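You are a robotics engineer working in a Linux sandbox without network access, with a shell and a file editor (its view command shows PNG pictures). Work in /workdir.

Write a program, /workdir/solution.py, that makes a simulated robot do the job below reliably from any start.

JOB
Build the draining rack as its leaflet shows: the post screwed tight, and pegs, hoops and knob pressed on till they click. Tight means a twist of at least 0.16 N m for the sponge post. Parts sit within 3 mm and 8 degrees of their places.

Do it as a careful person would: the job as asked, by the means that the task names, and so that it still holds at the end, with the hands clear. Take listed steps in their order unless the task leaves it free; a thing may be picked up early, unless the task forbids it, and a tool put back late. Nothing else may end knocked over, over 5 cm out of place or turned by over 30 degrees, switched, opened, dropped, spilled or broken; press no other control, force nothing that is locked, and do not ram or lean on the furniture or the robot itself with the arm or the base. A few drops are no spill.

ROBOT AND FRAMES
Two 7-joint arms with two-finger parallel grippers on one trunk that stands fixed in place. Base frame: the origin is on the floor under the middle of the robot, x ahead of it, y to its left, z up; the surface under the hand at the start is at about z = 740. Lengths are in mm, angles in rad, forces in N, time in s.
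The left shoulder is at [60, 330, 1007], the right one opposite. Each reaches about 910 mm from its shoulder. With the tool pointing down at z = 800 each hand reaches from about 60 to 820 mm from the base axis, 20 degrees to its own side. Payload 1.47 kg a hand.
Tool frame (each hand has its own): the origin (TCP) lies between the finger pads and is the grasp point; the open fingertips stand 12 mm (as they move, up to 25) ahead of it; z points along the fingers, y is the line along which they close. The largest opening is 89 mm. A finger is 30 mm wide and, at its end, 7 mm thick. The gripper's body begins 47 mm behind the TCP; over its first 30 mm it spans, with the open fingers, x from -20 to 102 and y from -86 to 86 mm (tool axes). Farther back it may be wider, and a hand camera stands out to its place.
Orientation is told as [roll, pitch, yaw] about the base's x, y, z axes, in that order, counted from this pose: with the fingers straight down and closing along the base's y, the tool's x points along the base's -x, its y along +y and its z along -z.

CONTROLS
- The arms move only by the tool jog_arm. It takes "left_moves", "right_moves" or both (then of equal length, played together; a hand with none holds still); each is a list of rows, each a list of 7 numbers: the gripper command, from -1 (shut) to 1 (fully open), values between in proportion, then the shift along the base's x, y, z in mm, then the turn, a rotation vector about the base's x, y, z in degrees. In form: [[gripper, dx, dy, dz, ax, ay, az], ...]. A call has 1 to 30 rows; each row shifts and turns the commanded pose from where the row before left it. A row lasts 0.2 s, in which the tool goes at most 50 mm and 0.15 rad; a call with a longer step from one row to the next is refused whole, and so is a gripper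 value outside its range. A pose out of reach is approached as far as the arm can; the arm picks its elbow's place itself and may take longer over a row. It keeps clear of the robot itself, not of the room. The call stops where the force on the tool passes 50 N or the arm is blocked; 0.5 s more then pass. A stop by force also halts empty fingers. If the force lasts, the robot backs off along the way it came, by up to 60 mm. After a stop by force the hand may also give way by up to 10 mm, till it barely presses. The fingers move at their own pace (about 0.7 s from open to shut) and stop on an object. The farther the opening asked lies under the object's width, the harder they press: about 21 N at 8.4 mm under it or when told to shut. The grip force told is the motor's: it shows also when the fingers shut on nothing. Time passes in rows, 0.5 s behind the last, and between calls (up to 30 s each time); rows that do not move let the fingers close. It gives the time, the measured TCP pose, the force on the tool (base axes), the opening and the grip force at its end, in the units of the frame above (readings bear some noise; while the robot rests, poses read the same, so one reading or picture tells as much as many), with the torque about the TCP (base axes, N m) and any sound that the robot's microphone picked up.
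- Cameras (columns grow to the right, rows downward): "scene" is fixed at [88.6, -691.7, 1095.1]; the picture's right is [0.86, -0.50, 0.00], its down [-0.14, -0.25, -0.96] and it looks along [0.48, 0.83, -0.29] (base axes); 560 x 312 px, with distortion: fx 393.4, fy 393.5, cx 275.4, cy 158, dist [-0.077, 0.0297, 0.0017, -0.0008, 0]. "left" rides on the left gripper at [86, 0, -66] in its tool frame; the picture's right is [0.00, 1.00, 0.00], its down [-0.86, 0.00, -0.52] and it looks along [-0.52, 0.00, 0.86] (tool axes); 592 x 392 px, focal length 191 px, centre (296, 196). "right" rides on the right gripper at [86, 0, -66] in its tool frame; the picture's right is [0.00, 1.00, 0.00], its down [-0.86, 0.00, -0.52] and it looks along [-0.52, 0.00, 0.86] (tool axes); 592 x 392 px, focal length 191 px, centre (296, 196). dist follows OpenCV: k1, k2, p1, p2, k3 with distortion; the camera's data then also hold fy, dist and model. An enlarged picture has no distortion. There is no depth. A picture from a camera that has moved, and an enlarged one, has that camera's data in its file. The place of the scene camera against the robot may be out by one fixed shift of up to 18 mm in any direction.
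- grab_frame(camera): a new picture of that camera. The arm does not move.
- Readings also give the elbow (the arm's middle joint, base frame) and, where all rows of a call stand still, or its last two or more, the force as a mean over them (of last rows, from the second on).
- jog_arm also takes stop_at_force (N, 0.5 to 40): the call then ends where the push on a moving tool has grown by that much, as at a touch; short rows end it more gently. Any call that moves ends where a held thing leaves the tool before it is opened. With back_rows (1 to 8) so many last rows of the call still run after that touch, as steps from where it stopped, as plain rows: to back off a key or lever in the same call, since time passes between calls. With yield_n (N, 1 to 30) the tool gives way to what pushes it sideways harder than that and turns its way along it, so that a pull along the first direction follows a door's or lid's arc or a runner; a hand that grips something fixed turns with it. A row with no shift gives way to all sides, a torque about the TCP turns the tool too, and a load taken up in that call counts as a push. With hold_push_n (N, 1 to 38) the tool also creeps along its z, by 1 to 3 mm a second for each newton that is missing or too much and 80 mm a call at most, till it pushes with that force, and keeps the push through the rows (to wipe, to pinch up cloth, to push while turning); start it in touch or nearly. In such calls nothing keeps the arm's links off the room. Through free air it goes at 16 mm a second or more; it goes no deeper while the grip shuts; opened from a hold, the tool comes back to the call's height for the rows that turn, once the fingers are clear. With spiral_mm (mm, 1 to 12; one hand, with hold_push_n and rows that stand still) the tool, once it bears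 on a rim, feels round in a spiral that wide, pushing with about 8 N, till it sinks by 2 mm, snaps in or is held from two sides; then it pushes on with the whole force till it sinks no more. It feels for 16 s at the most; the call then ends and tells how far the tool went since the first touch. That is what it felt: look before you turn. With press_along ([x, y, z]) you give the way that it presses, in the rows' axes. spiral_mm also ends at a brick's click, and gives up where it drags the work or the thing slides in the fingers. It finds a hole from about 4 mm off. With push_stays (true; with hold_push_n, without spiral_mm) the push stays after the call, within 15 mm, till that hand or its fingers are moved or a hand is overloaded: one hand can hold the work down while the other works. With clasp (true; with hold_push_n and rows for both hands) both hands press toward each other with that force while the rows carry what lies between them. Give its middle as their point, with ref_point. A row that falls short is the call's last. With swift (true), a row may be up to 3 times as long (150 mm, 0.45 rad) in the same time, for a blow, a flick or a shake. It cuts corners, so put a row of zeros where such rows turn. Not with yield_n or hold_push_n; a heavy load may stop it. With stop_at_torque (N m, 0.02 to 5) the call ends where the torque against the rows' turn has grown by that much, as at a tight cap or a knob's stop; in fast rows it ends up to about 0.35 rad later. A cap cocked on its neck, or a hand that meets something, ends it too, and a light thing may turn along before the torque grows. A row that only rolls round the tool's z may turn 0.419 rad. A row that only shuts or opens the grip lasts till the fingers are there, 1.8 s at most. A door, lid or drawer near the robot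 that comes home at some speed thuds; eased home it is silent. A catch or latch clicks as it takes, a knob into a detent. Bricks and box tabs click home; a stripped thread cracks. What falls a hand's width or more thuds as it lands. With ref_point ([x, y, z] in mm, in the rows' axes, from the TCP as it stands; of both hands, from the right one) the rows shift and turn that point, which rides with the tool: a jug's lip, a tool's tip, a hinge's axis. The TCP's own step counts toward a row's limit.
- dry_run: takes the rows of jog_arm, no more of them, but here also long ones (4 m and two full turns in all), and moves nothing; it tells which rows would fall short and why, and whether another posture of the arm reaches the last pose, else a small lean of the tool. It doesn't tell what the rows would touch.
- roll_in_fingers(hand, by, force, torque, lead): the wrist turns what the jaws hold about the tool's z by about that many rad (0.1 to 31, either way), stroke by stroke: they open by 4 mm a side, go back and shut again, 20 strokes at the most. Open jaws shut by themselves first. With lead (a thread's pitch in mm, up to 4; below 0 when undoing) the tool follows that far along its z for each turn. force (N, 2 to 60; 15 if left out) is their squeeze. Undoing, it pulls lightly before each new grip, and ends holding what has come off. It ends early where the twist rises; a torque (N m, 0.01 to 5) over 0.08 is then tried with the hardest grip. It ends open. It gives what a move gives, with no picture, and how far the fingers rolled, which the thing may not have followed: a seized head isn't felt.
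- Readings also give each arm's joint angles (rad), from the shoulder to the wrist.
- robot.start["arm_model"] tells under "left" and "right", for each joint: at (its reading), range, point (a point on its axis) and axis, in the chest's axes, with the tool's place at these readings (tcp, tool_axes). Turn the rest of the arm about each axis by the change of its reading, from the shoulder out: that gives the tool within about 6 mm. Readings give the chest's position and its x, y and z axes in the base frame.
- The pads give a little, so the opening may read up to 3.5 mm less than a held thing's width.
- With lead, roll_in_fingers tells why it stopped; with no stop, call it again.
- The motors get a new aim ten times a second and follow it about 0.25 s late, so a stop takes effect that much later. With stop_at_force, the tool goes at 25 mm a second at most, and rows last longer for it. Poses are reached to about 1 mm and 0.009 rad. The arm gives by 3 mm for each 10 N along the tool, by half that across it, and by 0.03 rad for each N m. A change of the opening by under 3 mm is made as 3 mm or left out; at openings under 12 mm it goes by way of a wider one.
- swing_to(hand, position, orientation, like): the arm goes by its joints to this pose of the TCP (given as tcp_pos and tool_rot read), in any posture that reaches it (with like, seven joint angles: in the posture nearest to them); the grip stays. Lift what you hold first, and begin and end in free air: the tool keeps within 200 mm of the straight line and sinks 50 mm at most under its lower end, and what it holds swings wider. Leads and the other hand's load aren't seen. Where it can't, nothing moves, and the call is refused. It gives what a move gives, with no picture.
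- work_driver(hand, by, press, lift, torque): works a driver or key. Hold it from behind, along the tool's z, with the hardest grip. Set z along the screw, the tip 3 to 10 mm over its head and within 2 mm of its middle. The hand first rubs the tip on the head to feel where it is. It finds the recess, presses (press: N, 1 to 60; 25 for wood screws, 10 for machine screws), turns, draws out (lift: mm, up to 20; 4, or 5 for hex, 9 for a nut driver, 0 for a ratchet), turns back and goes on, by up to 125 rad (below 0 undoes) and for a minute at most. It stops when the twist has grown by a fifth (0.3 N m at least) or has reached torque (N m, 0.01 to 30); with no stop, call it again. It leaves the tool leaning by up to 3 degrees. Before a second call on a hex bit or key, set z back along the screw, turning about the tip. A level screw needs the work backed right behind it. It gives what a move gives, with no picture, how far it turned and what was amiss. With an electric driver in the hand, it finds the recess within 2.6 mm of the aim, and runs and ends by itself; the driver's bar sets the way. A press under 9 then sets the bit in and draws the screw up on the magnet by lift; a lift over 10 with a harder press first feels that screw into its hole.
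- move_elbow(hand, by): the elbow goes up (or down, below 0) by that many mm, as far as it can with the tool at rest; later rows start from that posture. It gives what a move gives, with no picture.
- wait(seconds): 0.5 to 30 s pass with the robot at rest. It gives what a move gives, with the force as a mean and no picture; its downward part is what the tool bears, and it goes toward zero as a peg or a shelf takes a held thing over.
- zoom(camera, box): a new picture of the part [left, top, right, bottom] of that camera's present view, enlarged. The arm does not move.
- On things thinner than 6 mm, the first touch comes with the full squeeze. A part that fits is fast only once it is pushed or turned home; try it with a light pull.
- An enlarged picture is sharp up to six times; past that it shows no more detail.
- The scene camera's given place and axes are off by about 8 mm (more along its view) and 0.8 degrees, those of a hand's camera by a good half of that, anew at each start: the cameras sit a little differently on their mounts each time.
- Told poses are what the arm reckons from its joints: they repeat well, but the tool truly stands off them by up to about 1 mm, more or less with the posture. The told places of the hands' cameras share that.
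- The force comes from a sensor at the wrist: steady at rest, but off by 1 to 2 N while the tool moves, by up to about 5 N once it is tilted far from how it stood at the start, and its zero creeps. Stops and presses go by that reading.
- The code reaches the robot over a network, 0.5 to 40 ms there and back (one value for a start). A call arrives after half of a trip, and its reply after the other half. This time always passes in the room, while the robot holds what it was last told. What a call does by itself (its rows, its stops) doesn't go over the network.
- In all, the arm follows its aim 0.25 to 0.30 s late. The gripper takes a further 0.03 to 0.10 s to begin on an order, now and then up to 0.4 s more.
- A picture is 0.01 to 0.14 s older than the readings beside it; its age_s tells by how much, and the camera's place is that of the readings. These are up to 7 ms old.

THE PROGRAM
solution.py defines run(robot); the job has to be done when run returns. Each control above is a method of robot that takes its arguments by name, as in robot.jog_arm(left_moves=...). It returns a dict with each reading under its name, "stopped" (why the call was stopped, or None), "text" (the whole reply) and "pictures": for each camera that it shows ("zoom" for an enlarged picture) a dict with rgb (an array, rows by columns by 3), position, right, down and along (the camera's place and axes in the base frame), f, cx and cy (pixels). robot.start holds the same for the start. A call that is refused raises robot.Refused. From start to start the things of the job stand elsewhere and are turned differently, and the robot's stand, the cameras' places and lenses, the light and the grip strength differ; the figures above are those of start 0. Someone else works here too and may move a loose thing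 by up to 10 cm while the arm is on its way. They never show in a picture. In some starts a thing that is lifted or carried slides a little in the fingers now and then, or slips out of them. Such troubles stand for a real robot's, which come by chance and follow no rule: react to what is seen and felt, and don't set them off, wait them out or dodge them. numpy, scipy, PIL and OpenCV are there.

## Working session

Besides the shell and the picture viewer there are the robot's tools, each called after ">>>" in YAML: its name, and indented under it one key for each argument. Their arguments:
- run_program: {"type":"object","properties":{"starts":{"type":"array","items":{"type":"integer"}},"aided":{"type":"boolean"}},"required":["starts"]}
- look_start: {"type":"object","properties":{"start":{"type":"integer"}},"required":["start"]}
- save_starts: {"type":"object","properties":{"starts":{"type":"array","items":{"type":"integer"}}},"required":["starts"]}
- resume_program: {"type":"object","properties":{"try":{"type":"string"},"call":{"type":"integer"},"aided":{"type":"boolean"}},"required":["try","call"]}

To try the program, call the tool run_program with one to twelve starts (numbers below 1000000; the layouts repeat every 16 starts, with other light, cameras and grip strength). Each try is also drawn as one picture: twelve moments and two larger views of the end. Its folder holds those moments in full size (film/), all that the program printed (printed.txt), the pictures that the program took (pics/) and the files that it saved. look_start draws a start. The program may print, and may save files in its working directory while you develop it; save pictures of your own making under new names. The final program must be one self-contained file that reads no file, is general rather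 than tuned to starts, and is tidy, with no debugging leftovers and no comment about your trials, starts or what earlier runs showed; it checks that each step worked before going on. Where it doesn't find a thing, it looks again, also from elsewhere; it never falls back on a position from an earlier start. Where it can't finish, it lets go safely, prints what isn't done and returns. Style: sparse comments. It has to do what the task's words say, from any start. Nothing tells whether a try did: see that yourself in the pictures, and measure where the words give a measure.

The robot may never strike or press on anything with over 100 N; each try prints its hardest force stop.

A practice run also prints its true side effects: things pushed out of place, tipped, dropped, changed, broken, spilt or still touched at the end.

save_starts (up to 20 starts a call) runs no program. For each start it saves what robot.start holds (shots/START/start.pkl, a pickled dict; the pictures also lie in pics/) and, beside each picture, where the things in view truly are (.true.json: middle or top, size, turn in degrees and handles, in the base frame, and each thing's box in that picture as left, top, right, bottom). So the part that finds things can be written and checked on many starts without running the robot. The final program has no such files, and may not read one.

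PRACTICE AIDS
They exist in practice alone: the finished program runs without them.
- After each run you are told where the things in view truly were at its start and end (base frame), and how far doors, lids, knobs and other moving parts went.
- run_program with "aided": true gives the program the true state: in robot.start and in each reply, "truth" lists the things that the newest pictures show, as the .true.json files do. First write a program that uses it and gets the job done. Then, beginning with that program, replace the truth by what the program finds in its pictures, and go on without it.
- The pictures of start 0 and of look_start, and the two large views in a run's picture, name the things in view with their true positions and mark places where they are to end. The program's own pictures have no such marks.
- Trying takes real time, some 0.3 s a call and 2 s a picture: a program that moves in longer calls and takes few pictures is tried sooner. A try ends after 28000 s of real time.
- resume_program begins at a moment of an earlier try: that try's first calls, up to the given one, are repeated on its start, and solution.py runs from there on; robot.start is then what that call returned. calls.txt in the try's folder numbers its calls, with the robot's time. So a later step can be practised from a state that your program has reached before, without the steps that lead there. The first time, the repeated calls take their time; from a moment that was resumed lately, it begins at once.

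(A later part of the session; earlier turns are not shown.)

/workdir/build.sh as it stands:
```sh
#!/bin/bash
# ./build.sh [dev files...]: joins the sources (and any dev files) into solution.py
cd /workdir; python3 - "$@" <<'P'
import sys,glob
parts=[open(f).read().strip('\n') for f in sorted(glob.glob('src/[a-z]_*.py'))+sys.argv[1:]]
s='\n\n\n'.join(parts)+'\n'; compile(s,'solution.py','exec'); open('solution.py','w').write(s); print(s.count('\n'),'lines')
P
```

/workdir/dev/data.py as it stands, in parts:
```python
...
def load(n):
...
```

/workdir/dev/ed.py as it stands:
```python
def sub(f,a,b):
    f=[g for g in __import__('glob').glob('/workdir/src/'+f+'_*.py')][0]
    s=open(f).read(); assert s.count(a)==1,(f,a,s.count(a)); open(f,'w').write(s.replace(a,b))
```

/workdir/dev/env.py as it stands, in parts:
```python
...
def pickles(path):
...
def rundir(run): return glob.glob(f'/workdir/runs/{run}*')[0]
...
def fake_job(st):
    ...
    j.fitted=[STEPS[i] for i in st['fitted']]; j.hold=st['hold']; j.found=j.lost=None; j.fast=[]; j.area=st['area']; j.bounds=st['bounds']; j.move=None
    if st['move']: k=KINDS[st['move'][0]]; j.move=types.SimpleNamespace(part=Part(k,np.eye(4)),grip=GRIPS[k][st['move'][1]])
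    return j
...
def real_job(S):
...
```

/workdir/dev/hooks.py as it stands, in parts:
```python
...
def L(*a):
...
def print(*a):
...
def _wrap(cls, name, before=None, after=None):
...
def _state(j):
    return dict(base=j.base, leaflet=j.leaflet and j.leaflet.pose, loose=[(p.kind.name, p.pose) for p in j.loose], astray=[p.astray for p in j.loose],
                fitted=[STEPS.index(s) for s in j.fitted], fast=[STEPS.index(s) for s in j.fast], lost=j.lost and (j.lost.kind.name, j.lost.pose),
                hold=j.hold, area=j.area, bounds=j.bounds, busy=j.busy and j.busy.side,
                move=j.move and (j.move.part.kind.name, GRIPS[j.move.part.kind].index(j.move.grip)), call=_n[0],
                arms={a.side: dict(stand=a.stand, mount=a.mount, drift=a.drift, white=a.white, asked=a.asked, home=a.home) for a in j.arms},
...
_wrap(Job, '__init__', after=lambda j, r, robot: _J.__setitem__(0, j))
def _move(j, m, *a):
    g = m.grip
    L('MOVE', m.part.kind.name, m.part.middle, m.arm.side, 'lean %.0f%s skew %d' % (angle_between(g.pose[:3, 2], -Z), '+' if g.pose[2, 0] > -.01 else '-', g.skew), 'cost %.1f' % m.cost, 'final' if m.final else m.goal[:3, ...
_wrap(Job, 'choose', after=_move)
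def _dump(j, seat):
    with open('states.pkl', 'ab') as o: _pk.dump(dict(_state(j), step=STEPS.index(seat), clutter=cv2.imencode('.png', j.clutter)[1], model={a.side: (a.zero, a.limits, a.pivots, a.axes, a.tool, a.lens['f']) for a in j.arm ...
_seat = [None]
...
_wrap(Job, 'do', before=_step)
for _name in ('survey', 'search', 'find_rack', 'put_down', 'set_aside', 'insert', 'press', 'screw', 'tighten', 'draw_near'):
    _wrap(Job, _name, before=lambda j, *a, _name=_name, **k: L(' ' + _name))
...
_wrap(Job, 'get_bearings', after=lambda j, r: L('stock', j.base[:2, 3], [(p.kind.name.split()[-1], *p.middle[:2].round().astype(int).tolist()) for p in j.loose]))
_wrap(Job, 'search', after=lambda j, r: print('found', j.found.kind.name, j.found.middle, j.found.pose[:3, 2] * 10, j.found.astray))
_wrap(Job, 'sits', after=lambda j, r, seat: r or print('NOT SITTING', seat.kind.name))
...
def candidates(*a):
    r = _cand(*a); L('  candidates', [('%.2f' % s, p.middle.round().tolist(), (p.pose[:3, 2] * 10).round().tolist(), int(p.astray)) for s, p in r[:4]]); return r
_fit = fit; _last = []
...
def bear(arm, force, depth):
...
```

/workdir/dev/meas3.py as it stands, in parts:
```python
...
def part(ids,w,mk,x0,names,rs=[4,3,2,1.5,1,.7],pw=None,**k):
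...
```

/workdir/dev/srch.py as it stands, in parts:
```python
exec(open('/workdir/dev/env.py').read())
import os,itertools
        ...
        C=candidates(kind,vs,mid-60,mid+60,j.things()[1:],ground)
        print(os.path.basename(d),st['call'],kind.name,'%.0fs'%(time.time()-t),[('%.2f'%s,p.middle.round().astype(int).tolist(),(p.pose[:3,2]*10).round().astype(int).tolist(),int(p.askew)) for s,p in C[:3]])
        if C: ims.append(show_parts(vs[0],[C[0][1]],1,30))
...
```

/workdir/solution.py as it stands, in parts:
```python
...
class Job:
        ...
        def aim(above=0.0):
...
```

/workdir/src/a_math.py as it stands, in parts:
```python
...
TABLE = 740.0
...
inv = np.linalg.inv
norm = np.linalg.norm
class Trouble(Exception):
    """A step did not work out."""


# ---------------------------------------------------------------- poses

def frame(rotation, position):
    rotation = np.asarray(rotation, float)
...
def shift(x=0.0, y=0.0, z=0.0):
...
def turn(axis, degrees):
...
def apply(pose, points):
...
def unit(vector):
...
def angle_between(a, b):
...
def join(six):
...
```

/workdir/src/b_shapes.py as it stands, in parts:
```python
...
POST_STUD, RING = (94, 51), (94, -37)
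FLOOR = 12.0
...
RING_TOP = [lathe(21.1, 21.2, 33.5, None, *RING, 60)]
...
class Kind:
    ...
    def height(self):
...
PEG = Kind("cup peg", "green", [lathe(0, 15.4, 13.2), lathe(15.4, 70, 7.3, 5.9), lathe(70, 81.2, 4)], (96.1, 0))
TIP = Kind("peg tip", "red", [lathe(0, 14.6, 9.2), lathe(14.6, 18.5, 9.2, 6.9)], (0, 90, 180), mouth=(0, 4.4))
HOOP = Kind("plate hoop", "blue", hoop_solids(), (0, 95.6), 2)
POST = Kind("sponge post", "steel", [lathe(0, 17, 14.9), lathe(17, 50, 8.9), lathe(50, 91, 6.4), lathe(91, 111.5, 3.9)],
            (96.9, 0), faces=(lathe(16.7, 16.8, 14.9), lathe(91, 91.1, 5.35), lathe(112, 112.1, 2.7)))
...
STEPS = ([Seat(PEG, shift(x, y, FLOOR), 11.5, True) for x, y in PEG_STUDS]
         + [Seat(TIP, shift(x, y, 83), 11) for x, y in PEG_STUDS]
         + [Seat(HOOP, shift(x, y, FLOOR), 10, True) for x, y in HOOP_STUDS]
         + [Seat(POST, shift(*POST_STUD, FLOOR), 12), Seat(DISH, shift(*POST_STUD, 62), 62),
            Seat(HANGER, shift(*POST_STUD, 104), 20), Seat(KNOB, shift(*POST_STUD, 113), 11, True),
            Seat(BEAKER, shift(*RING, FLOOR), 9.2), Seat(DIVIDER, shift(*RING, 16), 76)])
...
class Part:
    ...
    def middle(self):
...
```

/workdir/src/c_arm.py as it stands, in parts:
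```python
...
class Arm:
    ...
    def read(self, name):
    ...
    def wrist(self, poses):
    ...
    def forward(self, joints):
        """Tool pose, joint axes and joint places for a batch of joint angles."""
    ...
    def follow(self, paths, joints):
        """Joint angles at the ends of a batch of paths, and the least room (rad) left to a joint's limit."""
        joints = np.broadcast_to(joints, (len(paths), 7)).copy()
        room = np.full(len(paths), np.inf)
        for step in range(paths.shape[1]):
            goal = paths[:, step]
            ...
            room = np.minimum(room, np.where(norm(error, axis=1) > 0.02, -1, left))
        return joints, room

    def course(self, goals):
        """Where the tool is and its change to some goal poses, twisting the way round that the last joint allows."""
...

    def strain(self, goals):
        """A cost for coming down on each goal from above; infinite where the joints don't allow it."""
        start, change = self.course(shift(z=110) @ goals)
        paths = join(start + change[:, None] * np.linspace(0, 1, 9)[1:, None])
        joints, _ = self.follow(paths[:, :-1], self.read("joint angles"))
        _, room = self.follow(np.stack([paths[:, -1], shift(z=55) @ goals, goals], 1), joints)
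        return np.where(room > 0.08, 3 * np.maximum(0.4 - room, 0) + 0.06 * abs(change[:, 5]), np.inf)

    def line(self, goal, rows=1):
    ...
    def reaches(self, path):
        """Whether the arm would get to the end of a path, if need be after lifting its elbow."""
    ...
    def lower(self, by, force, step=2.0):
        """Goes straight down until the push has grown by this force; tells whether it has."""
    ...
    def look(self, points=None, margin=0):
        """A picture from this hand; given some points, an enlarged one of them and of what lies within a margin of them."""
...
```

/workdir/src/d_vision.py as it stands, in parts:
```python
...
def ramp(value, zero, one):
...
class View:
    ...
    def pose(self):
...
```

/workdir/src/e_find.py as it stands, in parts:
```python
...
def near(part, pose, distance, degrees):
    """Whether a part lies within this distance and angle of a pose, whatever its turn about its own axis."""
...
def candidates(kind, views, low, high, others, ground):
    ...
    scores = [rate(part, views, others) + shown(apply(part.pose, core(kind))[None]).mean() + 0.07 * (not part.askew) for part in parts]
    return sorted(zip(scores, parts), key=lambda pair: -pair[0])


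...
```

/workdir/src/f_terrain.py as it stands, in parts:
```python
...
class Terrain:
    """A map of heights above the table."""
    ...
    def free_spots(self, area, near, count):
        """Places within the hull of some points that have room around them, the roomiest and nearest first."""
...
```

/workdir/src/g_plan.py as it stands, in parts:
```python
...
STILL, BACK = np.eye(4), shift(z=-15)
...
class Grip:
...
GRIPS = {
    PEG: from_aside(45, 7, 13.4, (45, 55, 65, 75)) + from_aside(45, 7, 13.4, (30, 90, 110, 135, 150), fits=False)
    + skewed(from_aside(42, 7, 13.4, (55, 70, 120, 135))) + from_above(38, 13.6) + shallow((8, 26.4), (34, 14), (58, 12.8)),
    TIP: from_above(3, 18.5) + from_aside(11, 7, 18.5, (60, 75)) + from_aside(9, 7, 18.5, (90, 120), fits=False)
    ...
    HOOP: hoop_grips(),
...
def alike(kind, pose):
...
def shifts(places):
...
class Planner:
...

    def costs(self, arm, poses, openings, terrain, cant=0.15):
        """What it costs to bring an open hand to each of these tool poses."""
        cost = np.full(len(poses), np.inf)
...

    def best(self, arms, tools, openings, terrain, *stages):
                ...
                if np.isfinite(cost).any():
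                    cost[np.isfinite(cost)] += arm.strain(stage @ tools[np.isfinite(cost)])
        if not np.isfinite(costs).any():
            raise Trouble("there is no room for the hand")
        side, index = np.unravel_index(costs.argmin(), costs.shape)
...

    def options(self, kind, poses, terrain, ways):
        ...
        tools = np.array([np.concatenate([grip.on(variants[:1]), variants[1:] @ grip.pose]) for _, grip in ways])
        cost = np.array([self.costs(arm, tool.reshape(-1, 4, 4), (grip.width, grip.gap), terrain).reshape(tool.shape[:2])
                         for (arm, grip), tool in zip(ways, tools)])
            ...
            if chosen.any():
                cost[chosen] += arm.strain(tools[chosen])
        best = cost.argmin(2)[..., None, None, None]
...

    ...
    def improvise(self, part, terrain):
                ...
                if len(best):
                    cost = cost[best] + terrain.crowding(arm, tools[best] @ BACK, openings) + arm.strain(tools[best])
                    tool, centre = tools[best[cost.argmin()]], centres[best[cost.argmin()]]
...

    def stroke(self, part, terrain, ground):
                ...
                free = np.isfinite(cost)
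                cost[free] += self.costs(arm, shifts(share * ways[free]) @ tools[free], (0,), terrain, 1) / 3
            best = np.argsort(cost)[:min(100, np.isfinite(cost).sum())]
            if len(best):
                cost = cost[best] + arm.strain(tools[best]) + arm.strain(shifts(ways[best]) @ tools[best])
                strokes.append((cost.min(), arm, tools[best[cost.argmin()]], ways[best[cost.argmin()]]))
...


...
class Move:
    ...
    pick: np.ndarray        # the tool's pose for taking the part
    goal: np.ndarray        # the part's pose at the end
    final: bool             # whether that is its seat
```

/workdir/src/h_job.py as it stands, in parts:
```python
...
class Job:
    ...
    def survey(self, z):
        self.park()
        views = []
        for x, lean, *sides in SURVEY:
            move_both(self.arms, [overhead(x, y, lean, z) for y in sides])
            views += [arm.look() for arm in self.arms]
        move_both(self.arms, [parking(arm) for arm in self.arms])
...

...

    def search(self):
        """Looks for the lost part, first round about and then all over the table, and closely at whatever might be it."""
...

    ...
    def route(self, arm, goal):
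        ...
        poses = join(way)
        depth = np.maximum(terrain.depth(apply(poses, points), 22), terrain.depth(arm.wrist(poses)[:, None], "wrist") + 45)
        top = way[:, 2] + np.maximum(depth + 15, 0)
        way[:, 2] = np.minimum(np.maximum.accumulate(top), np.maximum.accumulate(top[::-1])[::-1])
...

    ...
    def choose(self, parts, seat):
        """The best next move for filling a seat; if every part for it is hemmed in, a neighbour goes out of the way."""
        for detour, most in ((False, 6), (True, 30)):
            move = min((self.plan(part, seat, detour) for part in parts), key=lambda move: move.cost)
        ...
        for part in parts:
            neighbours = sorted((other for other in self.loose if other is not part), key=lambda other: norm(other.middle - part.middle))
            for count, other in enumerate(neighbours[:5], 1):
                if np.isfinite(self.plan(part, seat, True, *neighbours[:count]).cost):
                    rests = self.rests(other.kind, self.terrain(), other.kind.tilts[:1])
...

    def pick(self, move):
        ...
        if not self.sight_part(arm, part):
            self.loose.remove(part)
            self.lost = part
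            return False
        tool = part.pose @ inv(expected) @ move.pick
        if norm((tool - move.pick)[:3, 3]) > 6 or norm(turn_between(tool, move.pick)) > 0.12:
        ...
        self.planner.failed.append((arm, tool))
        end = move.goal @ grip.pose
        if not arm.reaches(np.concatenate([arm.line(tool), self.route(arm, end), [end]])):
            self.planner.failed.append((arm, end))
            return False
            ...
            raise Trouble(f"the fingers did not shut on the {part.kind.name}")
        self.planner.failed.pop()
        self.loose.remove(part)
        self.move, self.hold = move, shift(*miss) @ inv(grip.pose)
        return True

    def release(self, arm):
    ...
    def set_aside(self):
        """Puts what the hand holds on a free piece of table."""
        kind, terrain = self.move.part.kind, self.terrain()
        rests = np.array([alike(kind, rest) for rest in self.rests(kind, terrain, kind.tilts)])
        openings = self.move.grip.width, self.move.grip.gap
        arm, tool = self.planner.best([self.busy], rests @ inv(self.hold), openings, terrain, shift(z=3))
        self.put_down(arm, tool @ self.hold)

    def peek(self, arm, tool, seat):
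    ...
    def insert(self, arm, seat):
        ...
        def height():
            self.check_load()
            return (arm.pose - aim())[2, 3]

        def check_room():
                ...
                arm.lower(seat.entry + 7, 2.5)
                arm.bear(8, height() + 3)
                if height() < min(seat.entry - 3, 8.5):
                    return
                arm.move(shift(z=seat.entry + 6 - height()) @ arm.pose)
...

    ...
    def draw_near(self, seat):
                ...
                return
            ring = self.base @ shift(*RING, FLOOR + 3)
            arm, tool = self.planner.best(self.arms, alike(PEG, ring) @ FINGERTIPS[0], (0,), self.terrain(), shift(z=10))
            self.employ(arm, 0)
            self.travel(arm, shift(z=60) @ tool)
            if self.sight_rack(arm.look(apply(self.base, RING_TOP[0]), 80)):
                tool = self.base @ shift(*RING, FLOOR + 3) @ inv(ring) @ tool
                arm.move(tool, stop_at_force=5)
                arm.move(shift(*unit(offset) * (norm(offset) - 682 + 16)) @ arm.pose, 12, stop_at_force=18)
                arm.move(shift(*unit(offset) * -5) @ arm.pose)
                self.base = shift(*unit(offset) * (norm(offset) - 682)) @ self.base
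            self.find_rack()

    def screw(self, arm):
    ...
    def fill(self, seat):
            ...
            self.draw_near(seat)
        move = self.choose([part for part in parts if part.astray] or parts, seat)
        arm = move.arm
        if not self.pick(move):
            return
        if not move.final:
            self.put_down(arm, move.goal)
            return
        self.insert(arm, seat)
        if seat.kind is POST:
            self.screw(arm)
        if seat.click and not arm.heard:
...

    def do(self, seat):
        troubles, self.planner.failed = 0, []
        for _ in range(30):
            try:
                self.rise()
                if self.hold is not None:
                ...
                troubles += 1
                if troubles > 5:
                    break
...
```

```bash
cd /workdir; python3 - <<'P'
exec(open('/workdir/dev/ed.py').read())
sub('e','''    return sorted(zip(scores, parts), key=lambda pair: -pair[0])
''','''    flat = [part.pose for part in parts if not part.askew]
    return sorted(((score, part) for score, part in zip(scores, parts) if not (part.askew and any(near(part, pose, 3.5, 10) for pose in flat))),
                  key=lambda pair: -pair[0])
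''')
sub('g','def costs(self, arm, poses, openings, terrain, cant=0.15):\n        """What it costs to bring an open hand to each of these tool poses."""',
 'def costs(self, arm, poses, openings, terrain, cant=1.0):\n        """What it costs to bring the hand to each of these tool poses; cant limits how far its jaws may be from level."""')
sub('g','(grip.width, grip.gap), terrain).reshape(tool.shape[:2])','(grip.width, grip.gap), terrain, 0.15).reshape(tool.shape[:2])')
sub('g','(0,), terrain, 1) / 3','(0,), terrain) / 3')
sub('g',"goal: np.ndarray        # the part's pose at the end","goal: np.ndarray        # the part's pose at the end; None if any free place will do")

sub('h','''    def search(self):''','''    def lose(self, part):
        self.loose.remove(part)
        self.lost = part

    def search(self):''')
sub('h','''        """The best next move for filling a seat; if every part for it is hemmed in, a neighbour goes out of the way."""
''','''        """The best next move for filling a seat. If every part for it is hemmed in: moving a neighbour, or any grip that fits."""
''')
sub('h','''            neighbours = sorted((other for other in self.loose if other is not part), key=lambda other: norm(other.middle - part.middle))
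            for count, other in enumerate(neighbours[:5], 1):
''','''            neighbours = sorted((other for other in self.loose if other is not part), key=lambda other: norm(other.middle - part.middle))
            for count, other in enumerate(neighbours[:2 if part.astray else 5], 1):
''')
sub('h','''        self.park()
        self.lost = parts[0]
        self.loose.remove(self.lost)
        raise Trouble(f"no {seat.kind.name} is within reach")
''','''        return next(filter(None, (self.planner.improvise(part, self.terrain(part)) for part in parts)), None)

    def make_room(self, part):
        """Rakes a part out of a place where it can't be gripped, or draws the base away from the leaflet."""
        ground = Terrain(self.clutter, [thing for thing in self.things(part) if thing.pose[2, 3] < TABLE + 50])
        stroke = self.planner.stroke(part, self.terrain(part), ground)
        offset = part.middle - self.base[:3, 3]
        if stroke and (offset[0] < 81 or norm(stroke[2]) > 30):
            arm, tool, way = stroke
            self.employ(arm, 0)
            self.planner.failed.append((arm, tool))
            self.travel(arm, tool)
            self.lose(part)
            if arm.move(tool, 15, stop_at_force=2):
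                arm.move(shift(z=-1) @ arm.pose)
            arm.move(shift(*way) @ arm.pose, 12, stop_at_force=10)
            arm.move(shift(*-3 * unit(way) + 2 * Z) @ arm.pose)
            self.find_rack()
        elif offset[0] > 0 and norm(offset) < 260 and self.base[0, 3] > self.leaflet.pose[0, 3] - 220:
            front = -np.sign(self.base[0, 1])
            self.draw([(x, 59 * front) for x in (-49, 0, 25, 50)], 45 * front * self.base[:3, 1])
            self.lose(part)
        else:
            self.park()
            self.lose(part)
            raise Trouble(f"no {part.kind.name} is within reach")

    def draw(self, spots, way):
        """Hooks the shut fingertips behind an edge of the base, at one of some spots on its floor, and draws it along."""
        before = self.base
        tools = np.array([alike(PEG, before @ shift(*spot, FLOOR)) for spot in spots]) @ FINGERTIPS[0]
        arm, tool = self.planner.best(self.arms, tools, (0,), self.terrain(), shift(z=13), shift(*16 * unit(way) + 13 * Z))
        self.employ(arm, 0)
        self.travel(arm, shift(z=60) @ tool)
        if self.sight_rack(arm.look(apply(self.base, RING_TOP[0]), 130)):
            arm.move(shift(z=8) @ self.base @ inv(before) @ tool, stop_at_force=5)
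            arm.lower(12, 2, 1)
            arm.move(shift(z=1.2) @ arm.pose)
            arm.move(shift(*way + 14 * unit(way)) @ arm.pose, 12, stop_at_force=18)
            arm.move(shift(*unit(way) * -5) @ arm.pose)
            self.base = shift(*way) @ self.base
        self.find_rack()
''')
sub('h','''            self.loose.remove(part)
            self.lost = part
            return False
''','''            self.lose(part)
            return False
''')
sub('h','end = move.goal @ grip.pose\n','end = tool if move.goal is None else move.goal @ grip.pose\n')
sub('h','''        self.planner.failed.pop()
        self.loose.remove(part)
        self.move, self.hold = move, shift(*miss) @ inv(grip.pose)
        return True
''','''        if part.astray and (arm.move(shift(z=3) @ arm.pose @ BACK, 5, stop_at_force=9) or arm.move(shift(z=45) @ arm.pose, 9, stop_at_force=9)):
            arm.grip(grip.gap)
            self.lose(part)
            raise Trouble(f"the {part.kind.name} is caught under something")
        self.planner.failed.pop()
        self.loose.remove(part)
        self.move, self.hold = move, shift(*miss) @ inv(grip.pose)
        return True
''')
sub('h','''        """Puts what the hand holds on a free piece of table."""
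        kind, terrain = self.move.part.kind, self.terrain()
        rests = np.array([alike(kind, rest) for rest in self.rests(kind, terrain, kind.tilts)])
        openings = self.move.grip.width, self.move.grip.gap
        arm, tool = self.planner.best([self.busy], rests @ inv(self.hold), openings, terrain, shift(z=3))
        self.put_down(arm, tool @ self.hold)
''','''        """Puts what the hand holds on a free piece of table: the way it rests, or else the way it is held."""
        kind, terrain, grip = self.move.part.kind, self.terrain(), self.move.grip
        held = Part(kind, self.busy.pose @ self.hold)
        level = shift(*-held.middle[:2], TABLE - np.vstack(held.solids)[:, 2].min()) @ held.pose
        spots = terrain.free_spots(self.area, self.base[:2, 3] - (170, 0), 3)
        anyhow = np.array([shift(*spot, z) @ turn(Z, np.arange(0, 360, 30)) @ level for spot in spots for z in (0, 8)])
        for rests in (np.array([alike(kind, rest) for rest in self.rests(kind, terrain, kind.tilts)]), anyhow):
            with suppress(NoRoom):
                arm, tool = self.planner.best([self.busy], rests @ inv(self.hold), (grip.width, grip.gap), terrain, shift(z=3))
                self.put_down(arm, tool @ self.hold)
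                if rests is anyhow:
                    self.lose(self.loose[-1])
                return
        raise Trouble(f"there is no place to put the {kind.name}")
''')
sub('a','''    """A step did not work out."""
''','''    """A step did not work out."""


class NoRoom(Trouble):
    """The hand can't get to a place."""
''')
sub('g','raise Trouble("there is no room for the hand")','raise NoRoom("there is no room for the hand")')
sub('h','''            return (arm.pose - aim())[2, 3]
''','''            return (arm.pose - aim() + self.base)[2, 3] - TABLE
''')
sub('h','''                arm.bear(8, height() + 3)
                if height() < min(seat.entry - 3, 8.5):
''','''                touch = height()
                arm.bear(8, touch + 3)
                if height() < min(seat.entry - 3, 8.5) + 2.5 * (touch - height() > 3.5):
''')
sub('h','''            ring = self.base @ shift(*RING, FLOOR + 3)
            arm, tool = self.planner.best(self.arms, alike(PEG, ring) @ FINGERTIPS[0], (0,), self.terrain(), shift(z=10))
            self.employ(arm, 0)
            self.travel(arm, shift(z=60) @ tool)
            if self.sight_rack(arm.look(apply(self.base, RING_TOP[0]), 80)):
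                tool = self.base @ shift(*RING, FLOOR + 3) @ inv(ring) @ tool
                arm.move(tool, stop_at_force=5)
                arm.move(shift(*unit(offset) * (norm(offset) - 682 + 16)) @ arm.pose, 12, stop_at_force=18)
                arm.move(shift(*unit(offset) * -5) @ arm.pose)
                self.base = shift(*unit(offset) * (norm(offset) - 682)) @ self.base
            self.find_rack()
''','''            self.draw([RING], unit(offset) * (norm(offset) - 682))
''')
sub('h','''        move = self.choose([part for part in parts if part.astray] or parts, seat)
        arm = move.arm
        if not self.pick(move):
            return
        if not move.final:
            self.put_down(arm, move.goal)
            return
        self.insert(arm, seat)
        if seat.kind is POST:
''','''        parts = [part for part in parts if part.astray] or parts
        move = self.choose(parts, seat)
        if not move:
            self.make_room(parts[0])
        elif self.pick(move):
            if move.final:
                self.mount(move.arm, seat)
            elif move.goal is None:
                self.set_aside()
            else:
                self.put_down(move.arm, move.goal)

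    def mount(self, arm, seat):
        self.insert(arm, seat)
        if seat.kind is POST:
''')
sub('h','for _ in range(30):\n            try:\n                self.rise()','for _ in range(45):\n            try:\n                self.rise()')
sub('h','if troubles > 5:','if troubles > 7:')
P
python3 - <<'P'
import re
p='/workdir/dev/hooks.py'; s=open(p).read()
s=s.replace("astray=[p.astray for p in j.loose]","astray=[p.askew for p in j.loose]")
s=s.replace("move=j.move and (j.move.part.kind.name, GRIPS[j.move.part.kind].index(j.move.grip))","move=j.move and (j.move.part.kind.name, dict(j.move.grip.__dict__))")
s=s.replace("def _move(j, m, *a):\n","def _move(j, m, *a):\n    if not m: return L('NO MOVE')\n")
s=s.replace("'final' if m.final else m.goal[:3, 3])","'final' if m.final else 'IMPROVISED' if m.goal is None else m.goal[:3, 3])")
s=s.replace("'tighten', 'draw_near')","'tighten', 'draw_near', 'draw', 'make_room')")
s=s.replace("j.found.astray))","j.found.astray, j.found.askew))").replace("int(p.astray))","int(p.askew))")
s=s.replace("_wrap(Job, 'choose', after=_move)","_wrap(Job, 'choose', after=_move)\n_wrap(Planner, 'stroke', after=lambda p, r, *a: L('  stroke', r and (r[0].side, r[1][:3, 3], r[1][:3, 2], r[2])))\n_wrap(Job, 'find_rack', after=lambda j, r: L('  base', j.base[:3, 3], np.degrees(np.arctan2(j.base[1, 0], j.base[0, 0])).round(1)))")
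open(p,'w').write(s)
p='/workdir/dev/env.py'; s=open(p).read()
s=s.replace("grip=GRIPS[k][st['move'][1]])","grip=Grip(**st['move'][1]) if isinstance(st['move'][1],dict) else GRIPS[k][st['move'][1]])")
open(p,'w').write(s)
P
cd /workdir; python3 dev/mkres.py 025_start37 676 15; ./build.sh dev/hooks.py dev/res.py; cat dev/sm.py | head -30; cat dev/lg.sh
```

```text
025_start37 call 675 step 14
1967 lines
"""sm.py RUN...: one line for each step"""
import sys,glob,re
for pat in sys.argv[1:]:
  for d in sorted(glob.glob(f'/workdir/runs/{pat}*')):
    out=[]; 
    for l in open(d+'/log.txt'):
        m=re.match(r'\[(\d+) \d+\] (.*)',l)
        if not m: continue
        c,t=m[1],m[2].strip()
        if t.startswith('STEP'): out.append(f'| {t.split()[1]}@{c}')
        elif t.startswith('MOVE'): x=re.search(r'(left|right) lean (\S+) skew (\S+)',t); out.append(x[1][0]+x[2]+('s' if x[3]!='0' else '')+('' if 'final' in t else '>'))
        elif t.startswith('bear 8'): out.append('.')
        elif t.startswith('bear') and 'snap' not in t and 'click' not in t: out.append('NOCLICK')
        elif t.startswith('TILT'):
            a=[float(v) for v in t[t.rindex('[')+1:-1].split()]; n=(a[0]**2+a[1]**2)**.5
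            if n>1: out.append('T%.1f'%n)
        elif t.startswith('PRINT found'): out.append('found'+re.sub(r'\s+',',',re.sub(r'\[ +','[',t[t.index('['):])))
        elif t.startswith('PRINT'): out.append('!'+t.split(': ')[-1][-28:].replace(' ','_'))
        elif t in('search','find_rack','press','set_aside','tighten','survey'): out.append(t)
        elif t.startswith('ELBOW'): out.append('E')
    s=' '.join(out).replace(' .','.'); s=re.sub(r'(?<!\S)(\S+)( \1)+(?!\S)',r'\1*',s); print(d.split('/')[-1],s)
#!/bin/bash
# lg.sh RUN FROM TO [grep -v pattern]: the log between two calls
awk -F'[][ ]' -v a=$2 -v b=$3 '$2>=a && $2<=b' /workdir/runs/$1*/log.txt | grep -Ev "${4:-stock|stop_at_f=7 .*w [0-9.]+ +$}" | sed -E 's/^\[([0-9]+) [0-9]+\]/\1/; s/  */ /g; s/\[ /[/g; s/ \]/]/g; s/\. / /g; s/\.\]/]/g; s/ \((left|right) hand\)//; s/stop_at_f=/f/' | cut -c1-${W:-150}
```

>>> resume_program:
  try: "025_start37"
  call: 675

```text
start 37: the program ran to its end; ended at 881 s after 214 calls; force stops 0; side effects: none; picture: runs/026_start37/film.png
truly, at the start (base frame, mm): draining rack base middle [577.0, -150.0, 752.0], turned -90.0 degrees; peg tip middle [786.0, 126.0, 750.0], turned 107.0 degrees; peg tip middle [564.0, 158.0, 750.0], turned -16.0 degrees; peg tip middle [488.0, -393.0, 750.0], turned -6.0 degrees; peg tip middle [484.0, 50.0, 750.0], turned 179.0 degrees; cutlery beaker middle [748.0, -450.0, 780.0], turned -60.0 degrees; cutlery divider middle [409.0, -407.0, 788.0], turned 89.0 degrees; sponge dish middle [593.0, -383.0, 747.0], turned 60.0 degrees; brush hanger middle [369.0, -269.0, 747.0], turned 82.0 degrees; plate hoop middle [605.0, 203.0, 779.0], turned -88.0 degrees; plate hoop middle [646.0, 144.0, 779.0], turned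 -75.0 degrees; plate hoop middle [626.0, 87.0, 779.0], turned -78.0 degrees; plate hoop middle [621.0, 21.0, 779.0], turned -92.0 degrees; cup peg middle [389.0, 25.0, 750.0], turned -117.0 degrees; cup peg middle [408.0, 148.0, 750.0], turned -166.0 degrees; cup peg middle [412.0, -182.0, 750.0], turned -174.0 degrees
truly, at the end (base frame, mm): draining rack base middle [577.0, -151.0, 752.0], turned -90.0 degrees; peg tip middle [633.0, -127.0, 833.0], turned 72.0 degrees; peg tip middle [633.0, -173.0, 833.0], turned -48.0 degrees; peg tip middle [633.0, -80.0, 833.0], turned 8.0 degrees; peg tip middle [633.0, -35.0, 832.0], turned 179.0 degrees; cutlery beaker middle [748.0, -450.0, 780.0], turned -60.0 degrees; cutlery divider middle [417.0, -406.0, 788.0], turned 88.0 degrees; sponge dish middle [627.0, -247.0, 810.0], turned 59.0 degrees; brush hanger middle [627.0, -247.0, 851.0], turned -172.0 degrees; plate hoop middle [551.0, -103.0, 791.0], turned -90.0 degrees; plate hoop middle [551.0, -69.0, 791.0], turned -90.0 degrees; plate hoop middle [551.0, -35.0, 791.0], turned -90.0 degrees; plate hoop middle [551.0, -137.0, 791.0], turned -90.0 degrees; cup peg middle [633.0, -35.0, 793.0], turned -139.0 degrees; cup peg middle [633.0, -81.0, 793.0], turned -140.0 degrees; cup peg middle [633.0, -127.0, 793.0], turned -161.0 degrees
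wall 351 sim 880
```

```bash
cd /workdir; python3 dev/sm.py 026; dev/lg.sh 026 675 800 "sight_rack|^\S+ \S+  +[0-9.]+:" | head -60
```

```text
026_start37 | 14@675 search found[605.8,-195.3,757.6],[0.,0.,-10.],True,False find_rack search found[561.3,-193.8,758.6],[0.,-0.,-10.],True,False r121-> !_the_way_to_the_brush_hanger r136+> set_aside search found[427.4,19.8,746.6],[0.,0.,-10.],False,False l126-> l30-. | 15@848 r0+.
675 STEP 14 brush hanger
675 search
684 candidates [('1.39', [603.0, -196.0, 747.0], [0.0, 0.0, -10.0], 0), ('1.29', [603.0, -193.0, 773.0], [-5.0, 5.0, 7.0], 1), ('1.24', [604.0, -193.0
693 candidates [('1.88', [606.0, -195.0, 758.0], [0.0, 0.0, -10.0], 0), ('1.82', [605.0, -194.0, 758.0], [0.0, 0.0, 10.0], 0), ('1.55', [606.0, -194.0
693 PRINT found brush hanger [605.8 -195.3 757.6] [0 0 -10] True False
693 NO MOVE
693 make_room
693 stroke ('left', array([602.8, -200.5, 785.9]), array([0.9, 0 , -0.5]), array([-50., -0., 0]))
698 l 15 f2 [601.3 -200.9 790.9] F [-1.2 1.1 1.1] w 0.0 row 15: TOUCH 
700 l 12 f10 [552.5 -200.2 791] F [0.9 2 3.5] w 0.0 
701 find_rack
714 base [577 -151.7 740.1] -90.3
714 search
723 candidates [('1.86', [561.0, -193.0, 759.0], [0.0, -0.0, -10.0], 0), ('1.86', [561.0, -194.0, 763.0], [2.0, -0.0, -10.0], 1), ('1.86', [561.0, -19
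732 candidates [('1.95', [561.0, -194.0, 759.0], [0.0, -0.0, -10.0], 0), ('1.94', [561.0, -194.0, 759.0], [0.0, -0.0, -10.0], 0), ('1.94', [561.0, -19
732 PRINT found brush hanger [561.3 -193.8 758.6] [0 -0 -10] True False
732 MOVE brush hanger [561.3 -193.8 758.6] right lean 121- skew 0 cost 1.5 IMPROVISED
735 sight_part q 0.88 n 152 [0.5 -0.1 0.2]
739 r 3 f7 [549.1 -211.6 819.2] F [0.3 0.5 0.5] w 54.7 row 3: the arm was blocked (forearm on something outside) 
739 PRINT brush hanger: the fingers met something on the way to the brush hanger
745 MOVE brush hanger [561.8 -193.9 758.6] right lean 136+ skew 0 cost 3.0 IMPROVISED
749 sight_part q 0.77 n 141 [-0.6 0.5 -0.2]
755 grip 0 46.1 26.6 [557 -196.3 779.1] [0.2 0 -0.9]
756 r 5 f9 [549.6 -202.6 792.9] F [0.2 0.4 -1.3] w 46.1 
757 r 9 f9 [548.7 -202.7 837.6] F [0.2 0.2 -1.2] w 46.1 
757 set_aside
757 put_down
760 sight_load q 0.56/0.57 [0.3 0 0] [-0 -0.8 0]
762 r 11 f3 [423.2 17.3 768.3] F [0.1 0.1 -0.5] w 46.1 row 11: TOUCH 
763 grip 61 60.1 0.2 [423.2 17.3 768.3] [0.3 0.2 -0.8]
766 search
776 candidates [('1.98', [427.0, 20.0, 747.0], [0.0, -0.0, -10.0], 0), ('1.98', [427.0, 20.0, 747.0], [0.0, 0.0, -10.0], 0), ('1.97', [427.0, 19.0, 74
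785 candidates [('2.01', [427.0, 20.0, 747.0], [0.0, 0.0, -10.0], 0), ('2.01', [427.0, 20.0, 747.0], [0.0, -0.0, -10.0], 0), ('2.01', [427.0, 20.0, 74
785 PRINT found brush hanger [427.4 19.8 746.6] [0 0 -10] False False
787 MOVE brush hanger [427.4 19.8 746.6] left lean 126- skew 0 cost 7.9 [430.7 24.7 763.3]
790 sight_part q 0.87 n 153 [-1.2 1 -0.1]
796 grip 0 46.1 25.9 [415.8 13.9 767.5] [-1 0.4 0.8]
796 put_down
799 sight_load q 0.77/0.83 [0.6 0.1 -0.2] [-0 0.3 -0]
```

```bash
cd /workdir; python3 - <<'P'
exec(open('/workdir/dev/env.py').read())
for e in pickles(rundir('026')+'/views.pkl'):
    s=e['state']; r=s['readings']
    if 720<s['call']<800 and 'search' not in e['stack']: sd=e['side']; print(s['call'],sd,r[sd+'_tcp_pos'],r[sd+'_tool_rot'],'elbow',r[sd+'_elbow'],r[sd+'_joint angles'])
P
grep -l "blocked" runs/0[12]*/log.txt; grep -h "blocked" runs/02*/log.txt | cut -c1-200; sed -n 60,70p runs/026_start37/calls.txt | cut -c1-250; ls runs/026_start37 runs/026_start37/film
```

```text
735 right [521.8, -234.1, 844.6] [-0.001, 1.033, -2.318] elbow [175.2, -532.8, 1191.8] [1.908, -0.784, -2.227, 2.585, -1.094, -0.469, -0.293]
749 right [528.7, -219.1, 853.9] [0.007, -0.768, 0.679] elbow [121.1, -620.8, 1015.0] [1.599, -1.527, -1.655, 2.513, -1.897, 0.759, -2.721]
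760 right [421.5, 17.6, 783.5] [0.0, -0.763, 0.679] elbow [301.0, -504.2, 993.0] [2.342, -1.583, -1.765, 2.524, -2.457, 1.148, -1.888]
790 left [382.5, -7.2, 837.6] [0.002, 0.944, -2.615] elbow [-37.9, 136.0, 1209.9] [-0.883, -0.737, 1.983, 2.255, -0.415, 0.728, 2.032]
799 left [440.4, 34.1, 788.6] [0.002, -0.633, -2.356] elbow [203.0, 198.8, 1233.1] [-2.265, -0.55, 2.632, 1.962, 0.923, 1.199, 0.602]
runs/026_start37/log.txt
[739 711]     r 3 stop_at_f=7 [ 549.1 -211.6  819.2] F [0.3 0.5 0.5] w 54.7 row 3 (right hand): the arm was blocked (forearm on something outside) 
60 67.2 s zoom
61 67.2 s dry_run
62 68.2 s jog_arm
63 68.2 s dry_run
64 69.5 s jog_arm
65 70.7 s jog_arm
66 71.7 s jog_arm
67 71.7 s dry_run
68 76.7 s jog_arm
69 76.7 s zoom
70 76.8 s dry_run
runs/026_start37:
calls.txt
film
film.png
log.txt
pics
printed.txt
solution.py
states.pkl
views.pkl

runs/026_start37/film:
00_0s.png
01_40s.png
02_67s.png
03_110s.png
04_158s.png
05_224s.png
06_280s.png
07_384s.png
08_529s.png
09_691s.png
10_768s.png
11_881s.png
```

```bash
cd /workdir; python3 - <<'P'
exec(open('/workdir/dev/env.py').read())
j=real_job(pickles(rundir('026')+'/states.pkl')[0]); a=j.arms[1]
q=np.array([[1.908, -0.784, -2.227, 2.585, -1.094, -0.469, -0.293]])
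pose,ax,pv=a.forward(q); print(pose[0,:3,3],'\n',pv[0],'\n',ax[0]); print(a.wrist(pose), apply(pose[0],-247*Z))
g=pose.copy(); g[0,:3,3]=(549.1,-211.6,819.2); q2,_=a.follow(g[:,None],q); pose,ax,pv=a.forward(q2); print(q2,pv[0],a.wrist(pose)); print(a.limits.T)
P
```

```text
[ 521.7  -233.99  844.54] 
 [[  60.   -330.   1007.1 ]
 [  60.   -330.   1007.1 ]
 [ 128.5  -525.21 1214.57]
 [ 175.21 -532.82 1192.  ]
 [ 336.69 -402.27  908.76]
 [ 336.69 -402.27  908.76]
 [ 434.57 -328.53  921.43]] 
 [[ 0.    0.    1.  ]
 [-0.94 -0.33  0.  ]
 [ 0.23 -0.67  0.71]
 [ 0.39  0.73  0.56]
 [ 0.27  0.49 -0.83]
 [-0.6   0.76  0.25]
 [ 0.58  0.63 -0.51]]
[[ 317.89 -345.31  957.92]] [ 377.98 -389.9   971.22]
[[ 2.12 -0.84 -2.33  2.5  -0.93 -0.53 -0.4 ]] [[  60.   -330.   1007.1 ]
 [  60.   -330.   1007.1 ]
 [ 175.09 -516.41 1201.65]
 [ 220.07 -516.78 1174.7 ]
 [ 359.31 -373.47  885.88]
 [ 359.31 -373.47  885.88]
 [ 461.97 -306.13  896.09]] [[ 345.53 -322.28  933.64]]
[[-3.05 -2.02 -3.05 -0.05 -3.05 -1.66 -3.05]
 [ 3.05  2.06  3.05  3.16  3.05  3.11  3.05]]
```

View /workdir/runs/026_start37/film/09_691s.png

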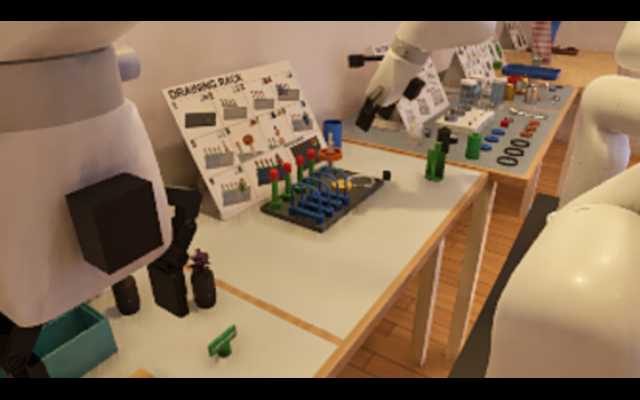

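```bash
cd /workdir; python3 - <<'P'
exec(open('/workdir/dev/env.py').read())
import os
R=[]
for d in sorted(glob.glob('/workdir/runs/02[345]*')):
    SS=pickles(d+'/states.pkl'); j=real_job(SS[0])
    for e in pickles(d+'/views.pkl'):
        s=e['state']; r=s['readings']; sd=e['side']; a=j.arms[sd=='right']; q=np.array([r[sd+'_joint angles']])
        pose,ax,pv=a.forward(q); w=a.wrist(pose)[0]
        R.append((pv[0,4,2]-w[2],norm(pv[0,4]-w),q[0,5],angle_between(pose[0,:3,2],-Z),pv[0,4,2]-TABLE,pv[0,3,2]-TABLE))
R=np.array(R); print(len(R)); print(np.percentile(R,[0,1,5,25,50,75,95,100],axis=0))
print(R[np.argsort(R[:,0])[:25]])
P
```

```text
Traceback (most recent call last):
  File "<stdin>", line 5, in <module>
  File "<string>", line 13, in pickles
FileNotFoundError: [Errno 2] No such file or directory: '/workdir/runs/023_start17/states.pkl'
```

```bash
cd /workdir; python3 - <<'P'
exec(open('/workdir/dev/env.py').read())
import os
R=[]
for d in sorted(glob.glob('/workdir/runs/02[2345]*')):
    if not os.path.exists(d+'/states.pkl'): continue
    SS=pickles(d+'/states.pkl'); j=real_job(SS[0])
    for e in pickles(d+'/views.pkl'):
        s=e['state']; r=s['readings']; sd=e['side']; a=j.arms[sd=='right']; q=np.array([r[sd+'_joint angles']])
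        pose,ax,pv=a.forward(q); w=a.wrist(pose)[0]
        R.append((pv[0,4,2]-w[2],norm(pv[0,4]-w),q[0,5],angle_between(pose[0,:3,2],-Z),pv[0,4,2]-TABLE,pv[0,3,2]-TABLE))
R=np.array(R); print(len(R)); print(np.percentile(R,[0,1,5,25,50,75,95,100],axis=0))
print(R[np.argsort(R[:,0])[:16]]); print(R[np.argsort(R[:,4])[:6]])
P
```

```text
1153
[[-55.51   0.22  -0.97   0.    95.17 204.63]
 [-27.43   0.35  -0.49   0.   164.24 289.1 ]
 [ -5.39   1.48   0.38   0.15 231.76 363.23]
 [ -0.19   8.65   0.71  14.75 345.85 439.94]
 [  1.7   19.35   0.9   24.7  395.25 479.64]
 [ 10.4   40.73   1.12  30.16 427.74 534.81]
 [ 55.06  77.61   1.37  65.12 479.   562.3 ]
 [ 94.74 151.26   2.    67.69 485.06 564.74]]
[[-55.51  91.3   -0.43  65.13 118.88 363.21]
 [-53.52 112.9   -0.2   65.07 123.48 311.94]
 [-50.46  85.28  -0.35  64.85 115.38 337.71]
 [-48.31  59.01   0.37  65.12 137.54 204.63]
 [-47.4   60.07   0.32  64.57 130.31 207.87]
 [-47.04  55.46  -0.49  65.25 115.14 352.97]
 [-43.54  57.04   0.37  66.56 208.32 247.3 ]
 [-42.77  81.58  -0.29  66.29 196.51 394.68]
 [-41.67 123.58  -0.38  65.16 127.24 324.56]
 [-34.52  50.83   0.71  45.27 201.38 290.82]
 [-30.36  40.26   0.87  50.49 231.6  274.75]
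 [-29.16 122.83  -0.41  66.31 212.02 397.1 ]
 [-25.84  29.68   0.33  65.1  155.4  244.88]
 [-22.66  26.06   0.34  65.32 151.58 236.72]
 [-22.08  29.01   1.34  51.02 260.01 307.39]
 [-21.94  25.59   0.36  67.02 226.05 284.7 ]]
[[ -8.09  28.59  -0.97  64.76  95.17 420.76]
 [-47.04  55.46  -0.49  65.25 115.14 352.97]
 [-50.46  85.28  -0.35  64.85 115.38 337.71]
 [-55.51  91.3   -0.43  65.13 118.88 363.21]
 [-53.52 112.9   -0.2   65.07 123.48 311.94]
 [-41.67 123.58  -0.38  65.16 127.24 324.56]]
```

```bash
cd /workdir; python3 - <<'P'
exec(open('/workdir/dev/env.py').read())
import os
R=[]
for d in sorted(glob.glob('/workdir/runs/02[3456]*')):
    if not os.path.exists(d+'/states.pkl'): continue
    SS=pickles(d+'/states.pkl'); E=pickles(d+'/views.pkl')
    for S in SS:
        e=[e for e in E if e['state']['call']>S['call']][:1]
        if not e or 'sight_part' not in e[0]['stack']: continue
        e=e[0]; j=real_job(S); sd=e['side']; a=j.arms[sd=='right']; q=np.array([e['state']['readings'][sd+'_joint angles']])
        pose,ax,pv=a.forward(q); lean=angle_between(pose[0,:3,2],-Z)
        if lean<40: continue
        start,change=a.course(shift(z=50)@pose); paths=join(start+change[:,None]*np.linspace(0,1,9)[1:,None])
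        q1,_=a.follow(np.concatenate([paths,pose[:,None]],1),a.read('joint angles')); p1=a.forward(q1)[2]
        R.append((lean,pv[0,4,2]-TABLE,a.wrist(pose)[0,2]-pv[0,4,2],p1[0,4,2]-pv[0,4,2],q[0,5],q1[0,5],a.read('joint angles')[5]))
R=np.array(R); print(len(R)); print(R[np.argsort(-R[:,2])][:14]); print(np.percentile(R[:,2:4],[0,5,25,50,75,95,100],axis=0).T)
P
```

```text
27
[[ 59.14 168.76  49.15   0.08  -0.47  -0.47   0.65]
 [ 50.49 231.6   30.36   2.21   0.87   0.83   1.61]
 [ 51.02 260.01  22.08  -0.15   1.34   1.34   0.36]
 [ 44.86 227.74  21.82  -0.1    0.57   0.6    0.85]
 [ 50.44 292.65  12.62   2.06   1.75   1.73   0.78]
 [ 43.96 243.24  11.85  36.1    0.76  -0.27  -0.5 ]
 [ 41.38 268.23  11.63  -1.04   0.83   0.84   0.7 ]
 [ 51.11 290.26  11.26   0.84   2.     1.99   0.68]
 [ 51.19 289.23   7.4  -74.92   1.51  -1.69  -0.16]
 [ 51.08 240.26   3.28  -7.48  -0.81  -0.96   0.47]
 [ 51.97 193.52  -0.19   0.42  -0.62  -0.63   1.22]
 [ 60.02 238.29  -0.43  17.16   1.06   1.14   1.26]
 [ 44.87 279.23  -7.09  -4.69   0.67   0.66   1.32]
 [ 50.91 285.99  -9.79   0.95   1.58   1.59   1.76]]
[[-91.12 -45.51 -30.89  -9.79  11.45  27.88  49.15]
 [-74.92 -38.04  -0.3    0.16   0.9   13.23  36.1 ]]
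```

```bash
cd /workdir; cat > dev/plans.py <<'P'
exec(open('/workdir/dev/env.py').read())
import os
k,n=int(sys.argv[2]),int(sys.argv[3]); out={}
for d in sorted(glob.glob('/workdir/runs/02[45]*'))[k::n]:
    seen=set()
    for S in pickles(d+'/states.pkl'):
        if S['step'] in seen or S['lost']: continue
        seen.add(S['step']); j=real_job(S); seat=STEPS[S['step']]; parts=[p for p in j.loose if p.kind is seat.kind]
        if not parts or seat.kind in(TIP,HOOP) and S['step']%2: continue
        m=min((j.plan(p,seat,False) for p in parts),key=lambda m:m.cost)
        if m.cost>=6: m=min((j.plan(p,seat,True) for p in parts),key=lambda m:m.cost)
        out[os.path.basename(d)[9:],S['step']]=m.cost
pickle.dump(out,open(f'/tmp/plans_{sys.argv[1]}{k}.pkl','wb'))
P
time (python3 dev/plans.py a 0 2 & python3 dev/plans.py a 1 2; wait)
python3 - <<'P'
exec(open('/workdir/dev/ed.py').read())
sub('c','''        """Joint angles at the ends of a batch of paths, and the least room (rad) left to a joint's limit."""''','''        """For a batch of paths: the joint angles at the end, the least room (rad) left to a joint's limit, and the wrist's way."""''')
sub('c','room = np.full(len(paths), np.inf)\n','room, wrists = np.full(len(paths), np.inf), []\n')
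sub('c','''        return joints, room
''','''            wrists.append(pivots[:, 4])
        return joints, room, np.stack(wrists, 1)
''')
sub('c','''    def strain(self, goals):
        """A cost for coming down on each goal from above; infinite where the joints don't allow it."""
''','''    def strain(self, goals, terrain, least=0.08):
        """A cost for coming down on each goal from above; infinite where the joints or the wrist have no room."""
''')
sub('c','''        joints, _ = self.follow(paths[:, :-1], self.read("joint angles"))
        _, room = self.follow(np.stack([paths[:, -1], shift(z=55) @ goals, goals], 1), joints)
        return np.where(room > 0.08, 3 * np.maximum(0.4 - room, 0) + 0.06 * abs(change[:, 5]), np.inf)
''','''        joints = self.follow(paths[:, :-1], self.read("joint angles"))[0]
        _, room, wrists = self.follow(np.stack([paths[:, -1], shift(z=55) @ goals, goals], 1), joints)
        over = -terrain.depth(wrists, "wrist")
        cost = 3 * np.maximum(0.4 - room, 0) + 0.06 * abs(change[:, 5]) + ramp(over, 75, 52)
        return np.where((room > least) & (over > 52), cost, np.inf)
''')
sub('g','arm.strain(stage @ tools[np.isfinite(cost)])','arm.strain(stage @ tools[np.isfinite(cost)], terrain)')
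sub('g','arm.strain(tools[chosen])','arm.strain(tools[chosen], terrain)')
sub('g','openings) + arm.strain(tools[best])','openings) + arm.strain(tools[best], terrain)')
sub('g','arm.strain(tools[best]) + arm.strain(shifts(ways[best]) @ tools[best])','arm.strain(tools[best], terrain) + arm.strain(shifts(ways[best]) @ tools[best], terrain)')
sub('h','''        depth = np.maximum(terrain.depth(apply(poses, points), 22), terrain.depth(arm.wrist(poses)[:, None], "wrist") + 45)
''','''        wrists = np.stack([arm.wrist(poses), arm.follow(poses[None], arm.read("joint angles"))[2][0]], 1)
        depth = np.maximum(terrain.depth(apply(poses, points), 22), terrain.depth(wrists, "wrist") + 45)
''')
sub('h','''        if not arm.reaches(np.concatenate([arm.line(tool), self.route(arm, end), [end]])):
''','''        if not (np.isfinite(arm.strain(np.array([tool, end]), self.terrain(part), -np.inf)).all()
                and arm.reaches(np.concatenate([arm.line(tool), self.route(arm, end), [end]]))):
''')
P
time (python3 dev/plans.py b 0 2 & python3 dev/plans.py b 1 2; wait)
python3 - <<'P'
import pickle
A={};B={}
for k in '01': A.update(pickle.load(open(f'/tmp/plans_a{k}.pkl','rb'))); B.update(pickle.load(open(f'/tmp/plans_b{k}.pkl','rb')))
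print(len(A),[(k,round(A[k],1),round(B[k],1)) for k in A if abs(A[k]-B[k])>.15]); print(sorted(round(v,1) for v in B.values())[-15:])
P
```

```text
99 []
[np.float64(5.8), np.float64(5.9), np.float64(5.9), np.float64(6.3), np.float64(6.4), np.float64(6.4), np.float64(6.6), np.float64(6.9), np.float64(7.8), np.float64(8.1), np.float64(8.6), np.float64(11.3), np.float64(inf), np.float64(inf), np.float64(inf)]
real	0m35.475s
user	0m57.614s
sys	0m0.419s

real	0m36.092s
user	0m58.869s
sys	0m0.408s
<stdin>:4: RuntimeWarning: invalid value encountered in scalar subtract
```

```bash
cd /workdir; python3 dev/mkres.py 025_start39 468 3; ./build.sh dev/hooks.py dev/res.py
```

```text
025_start39 call 467 step 3
1972 lines
```

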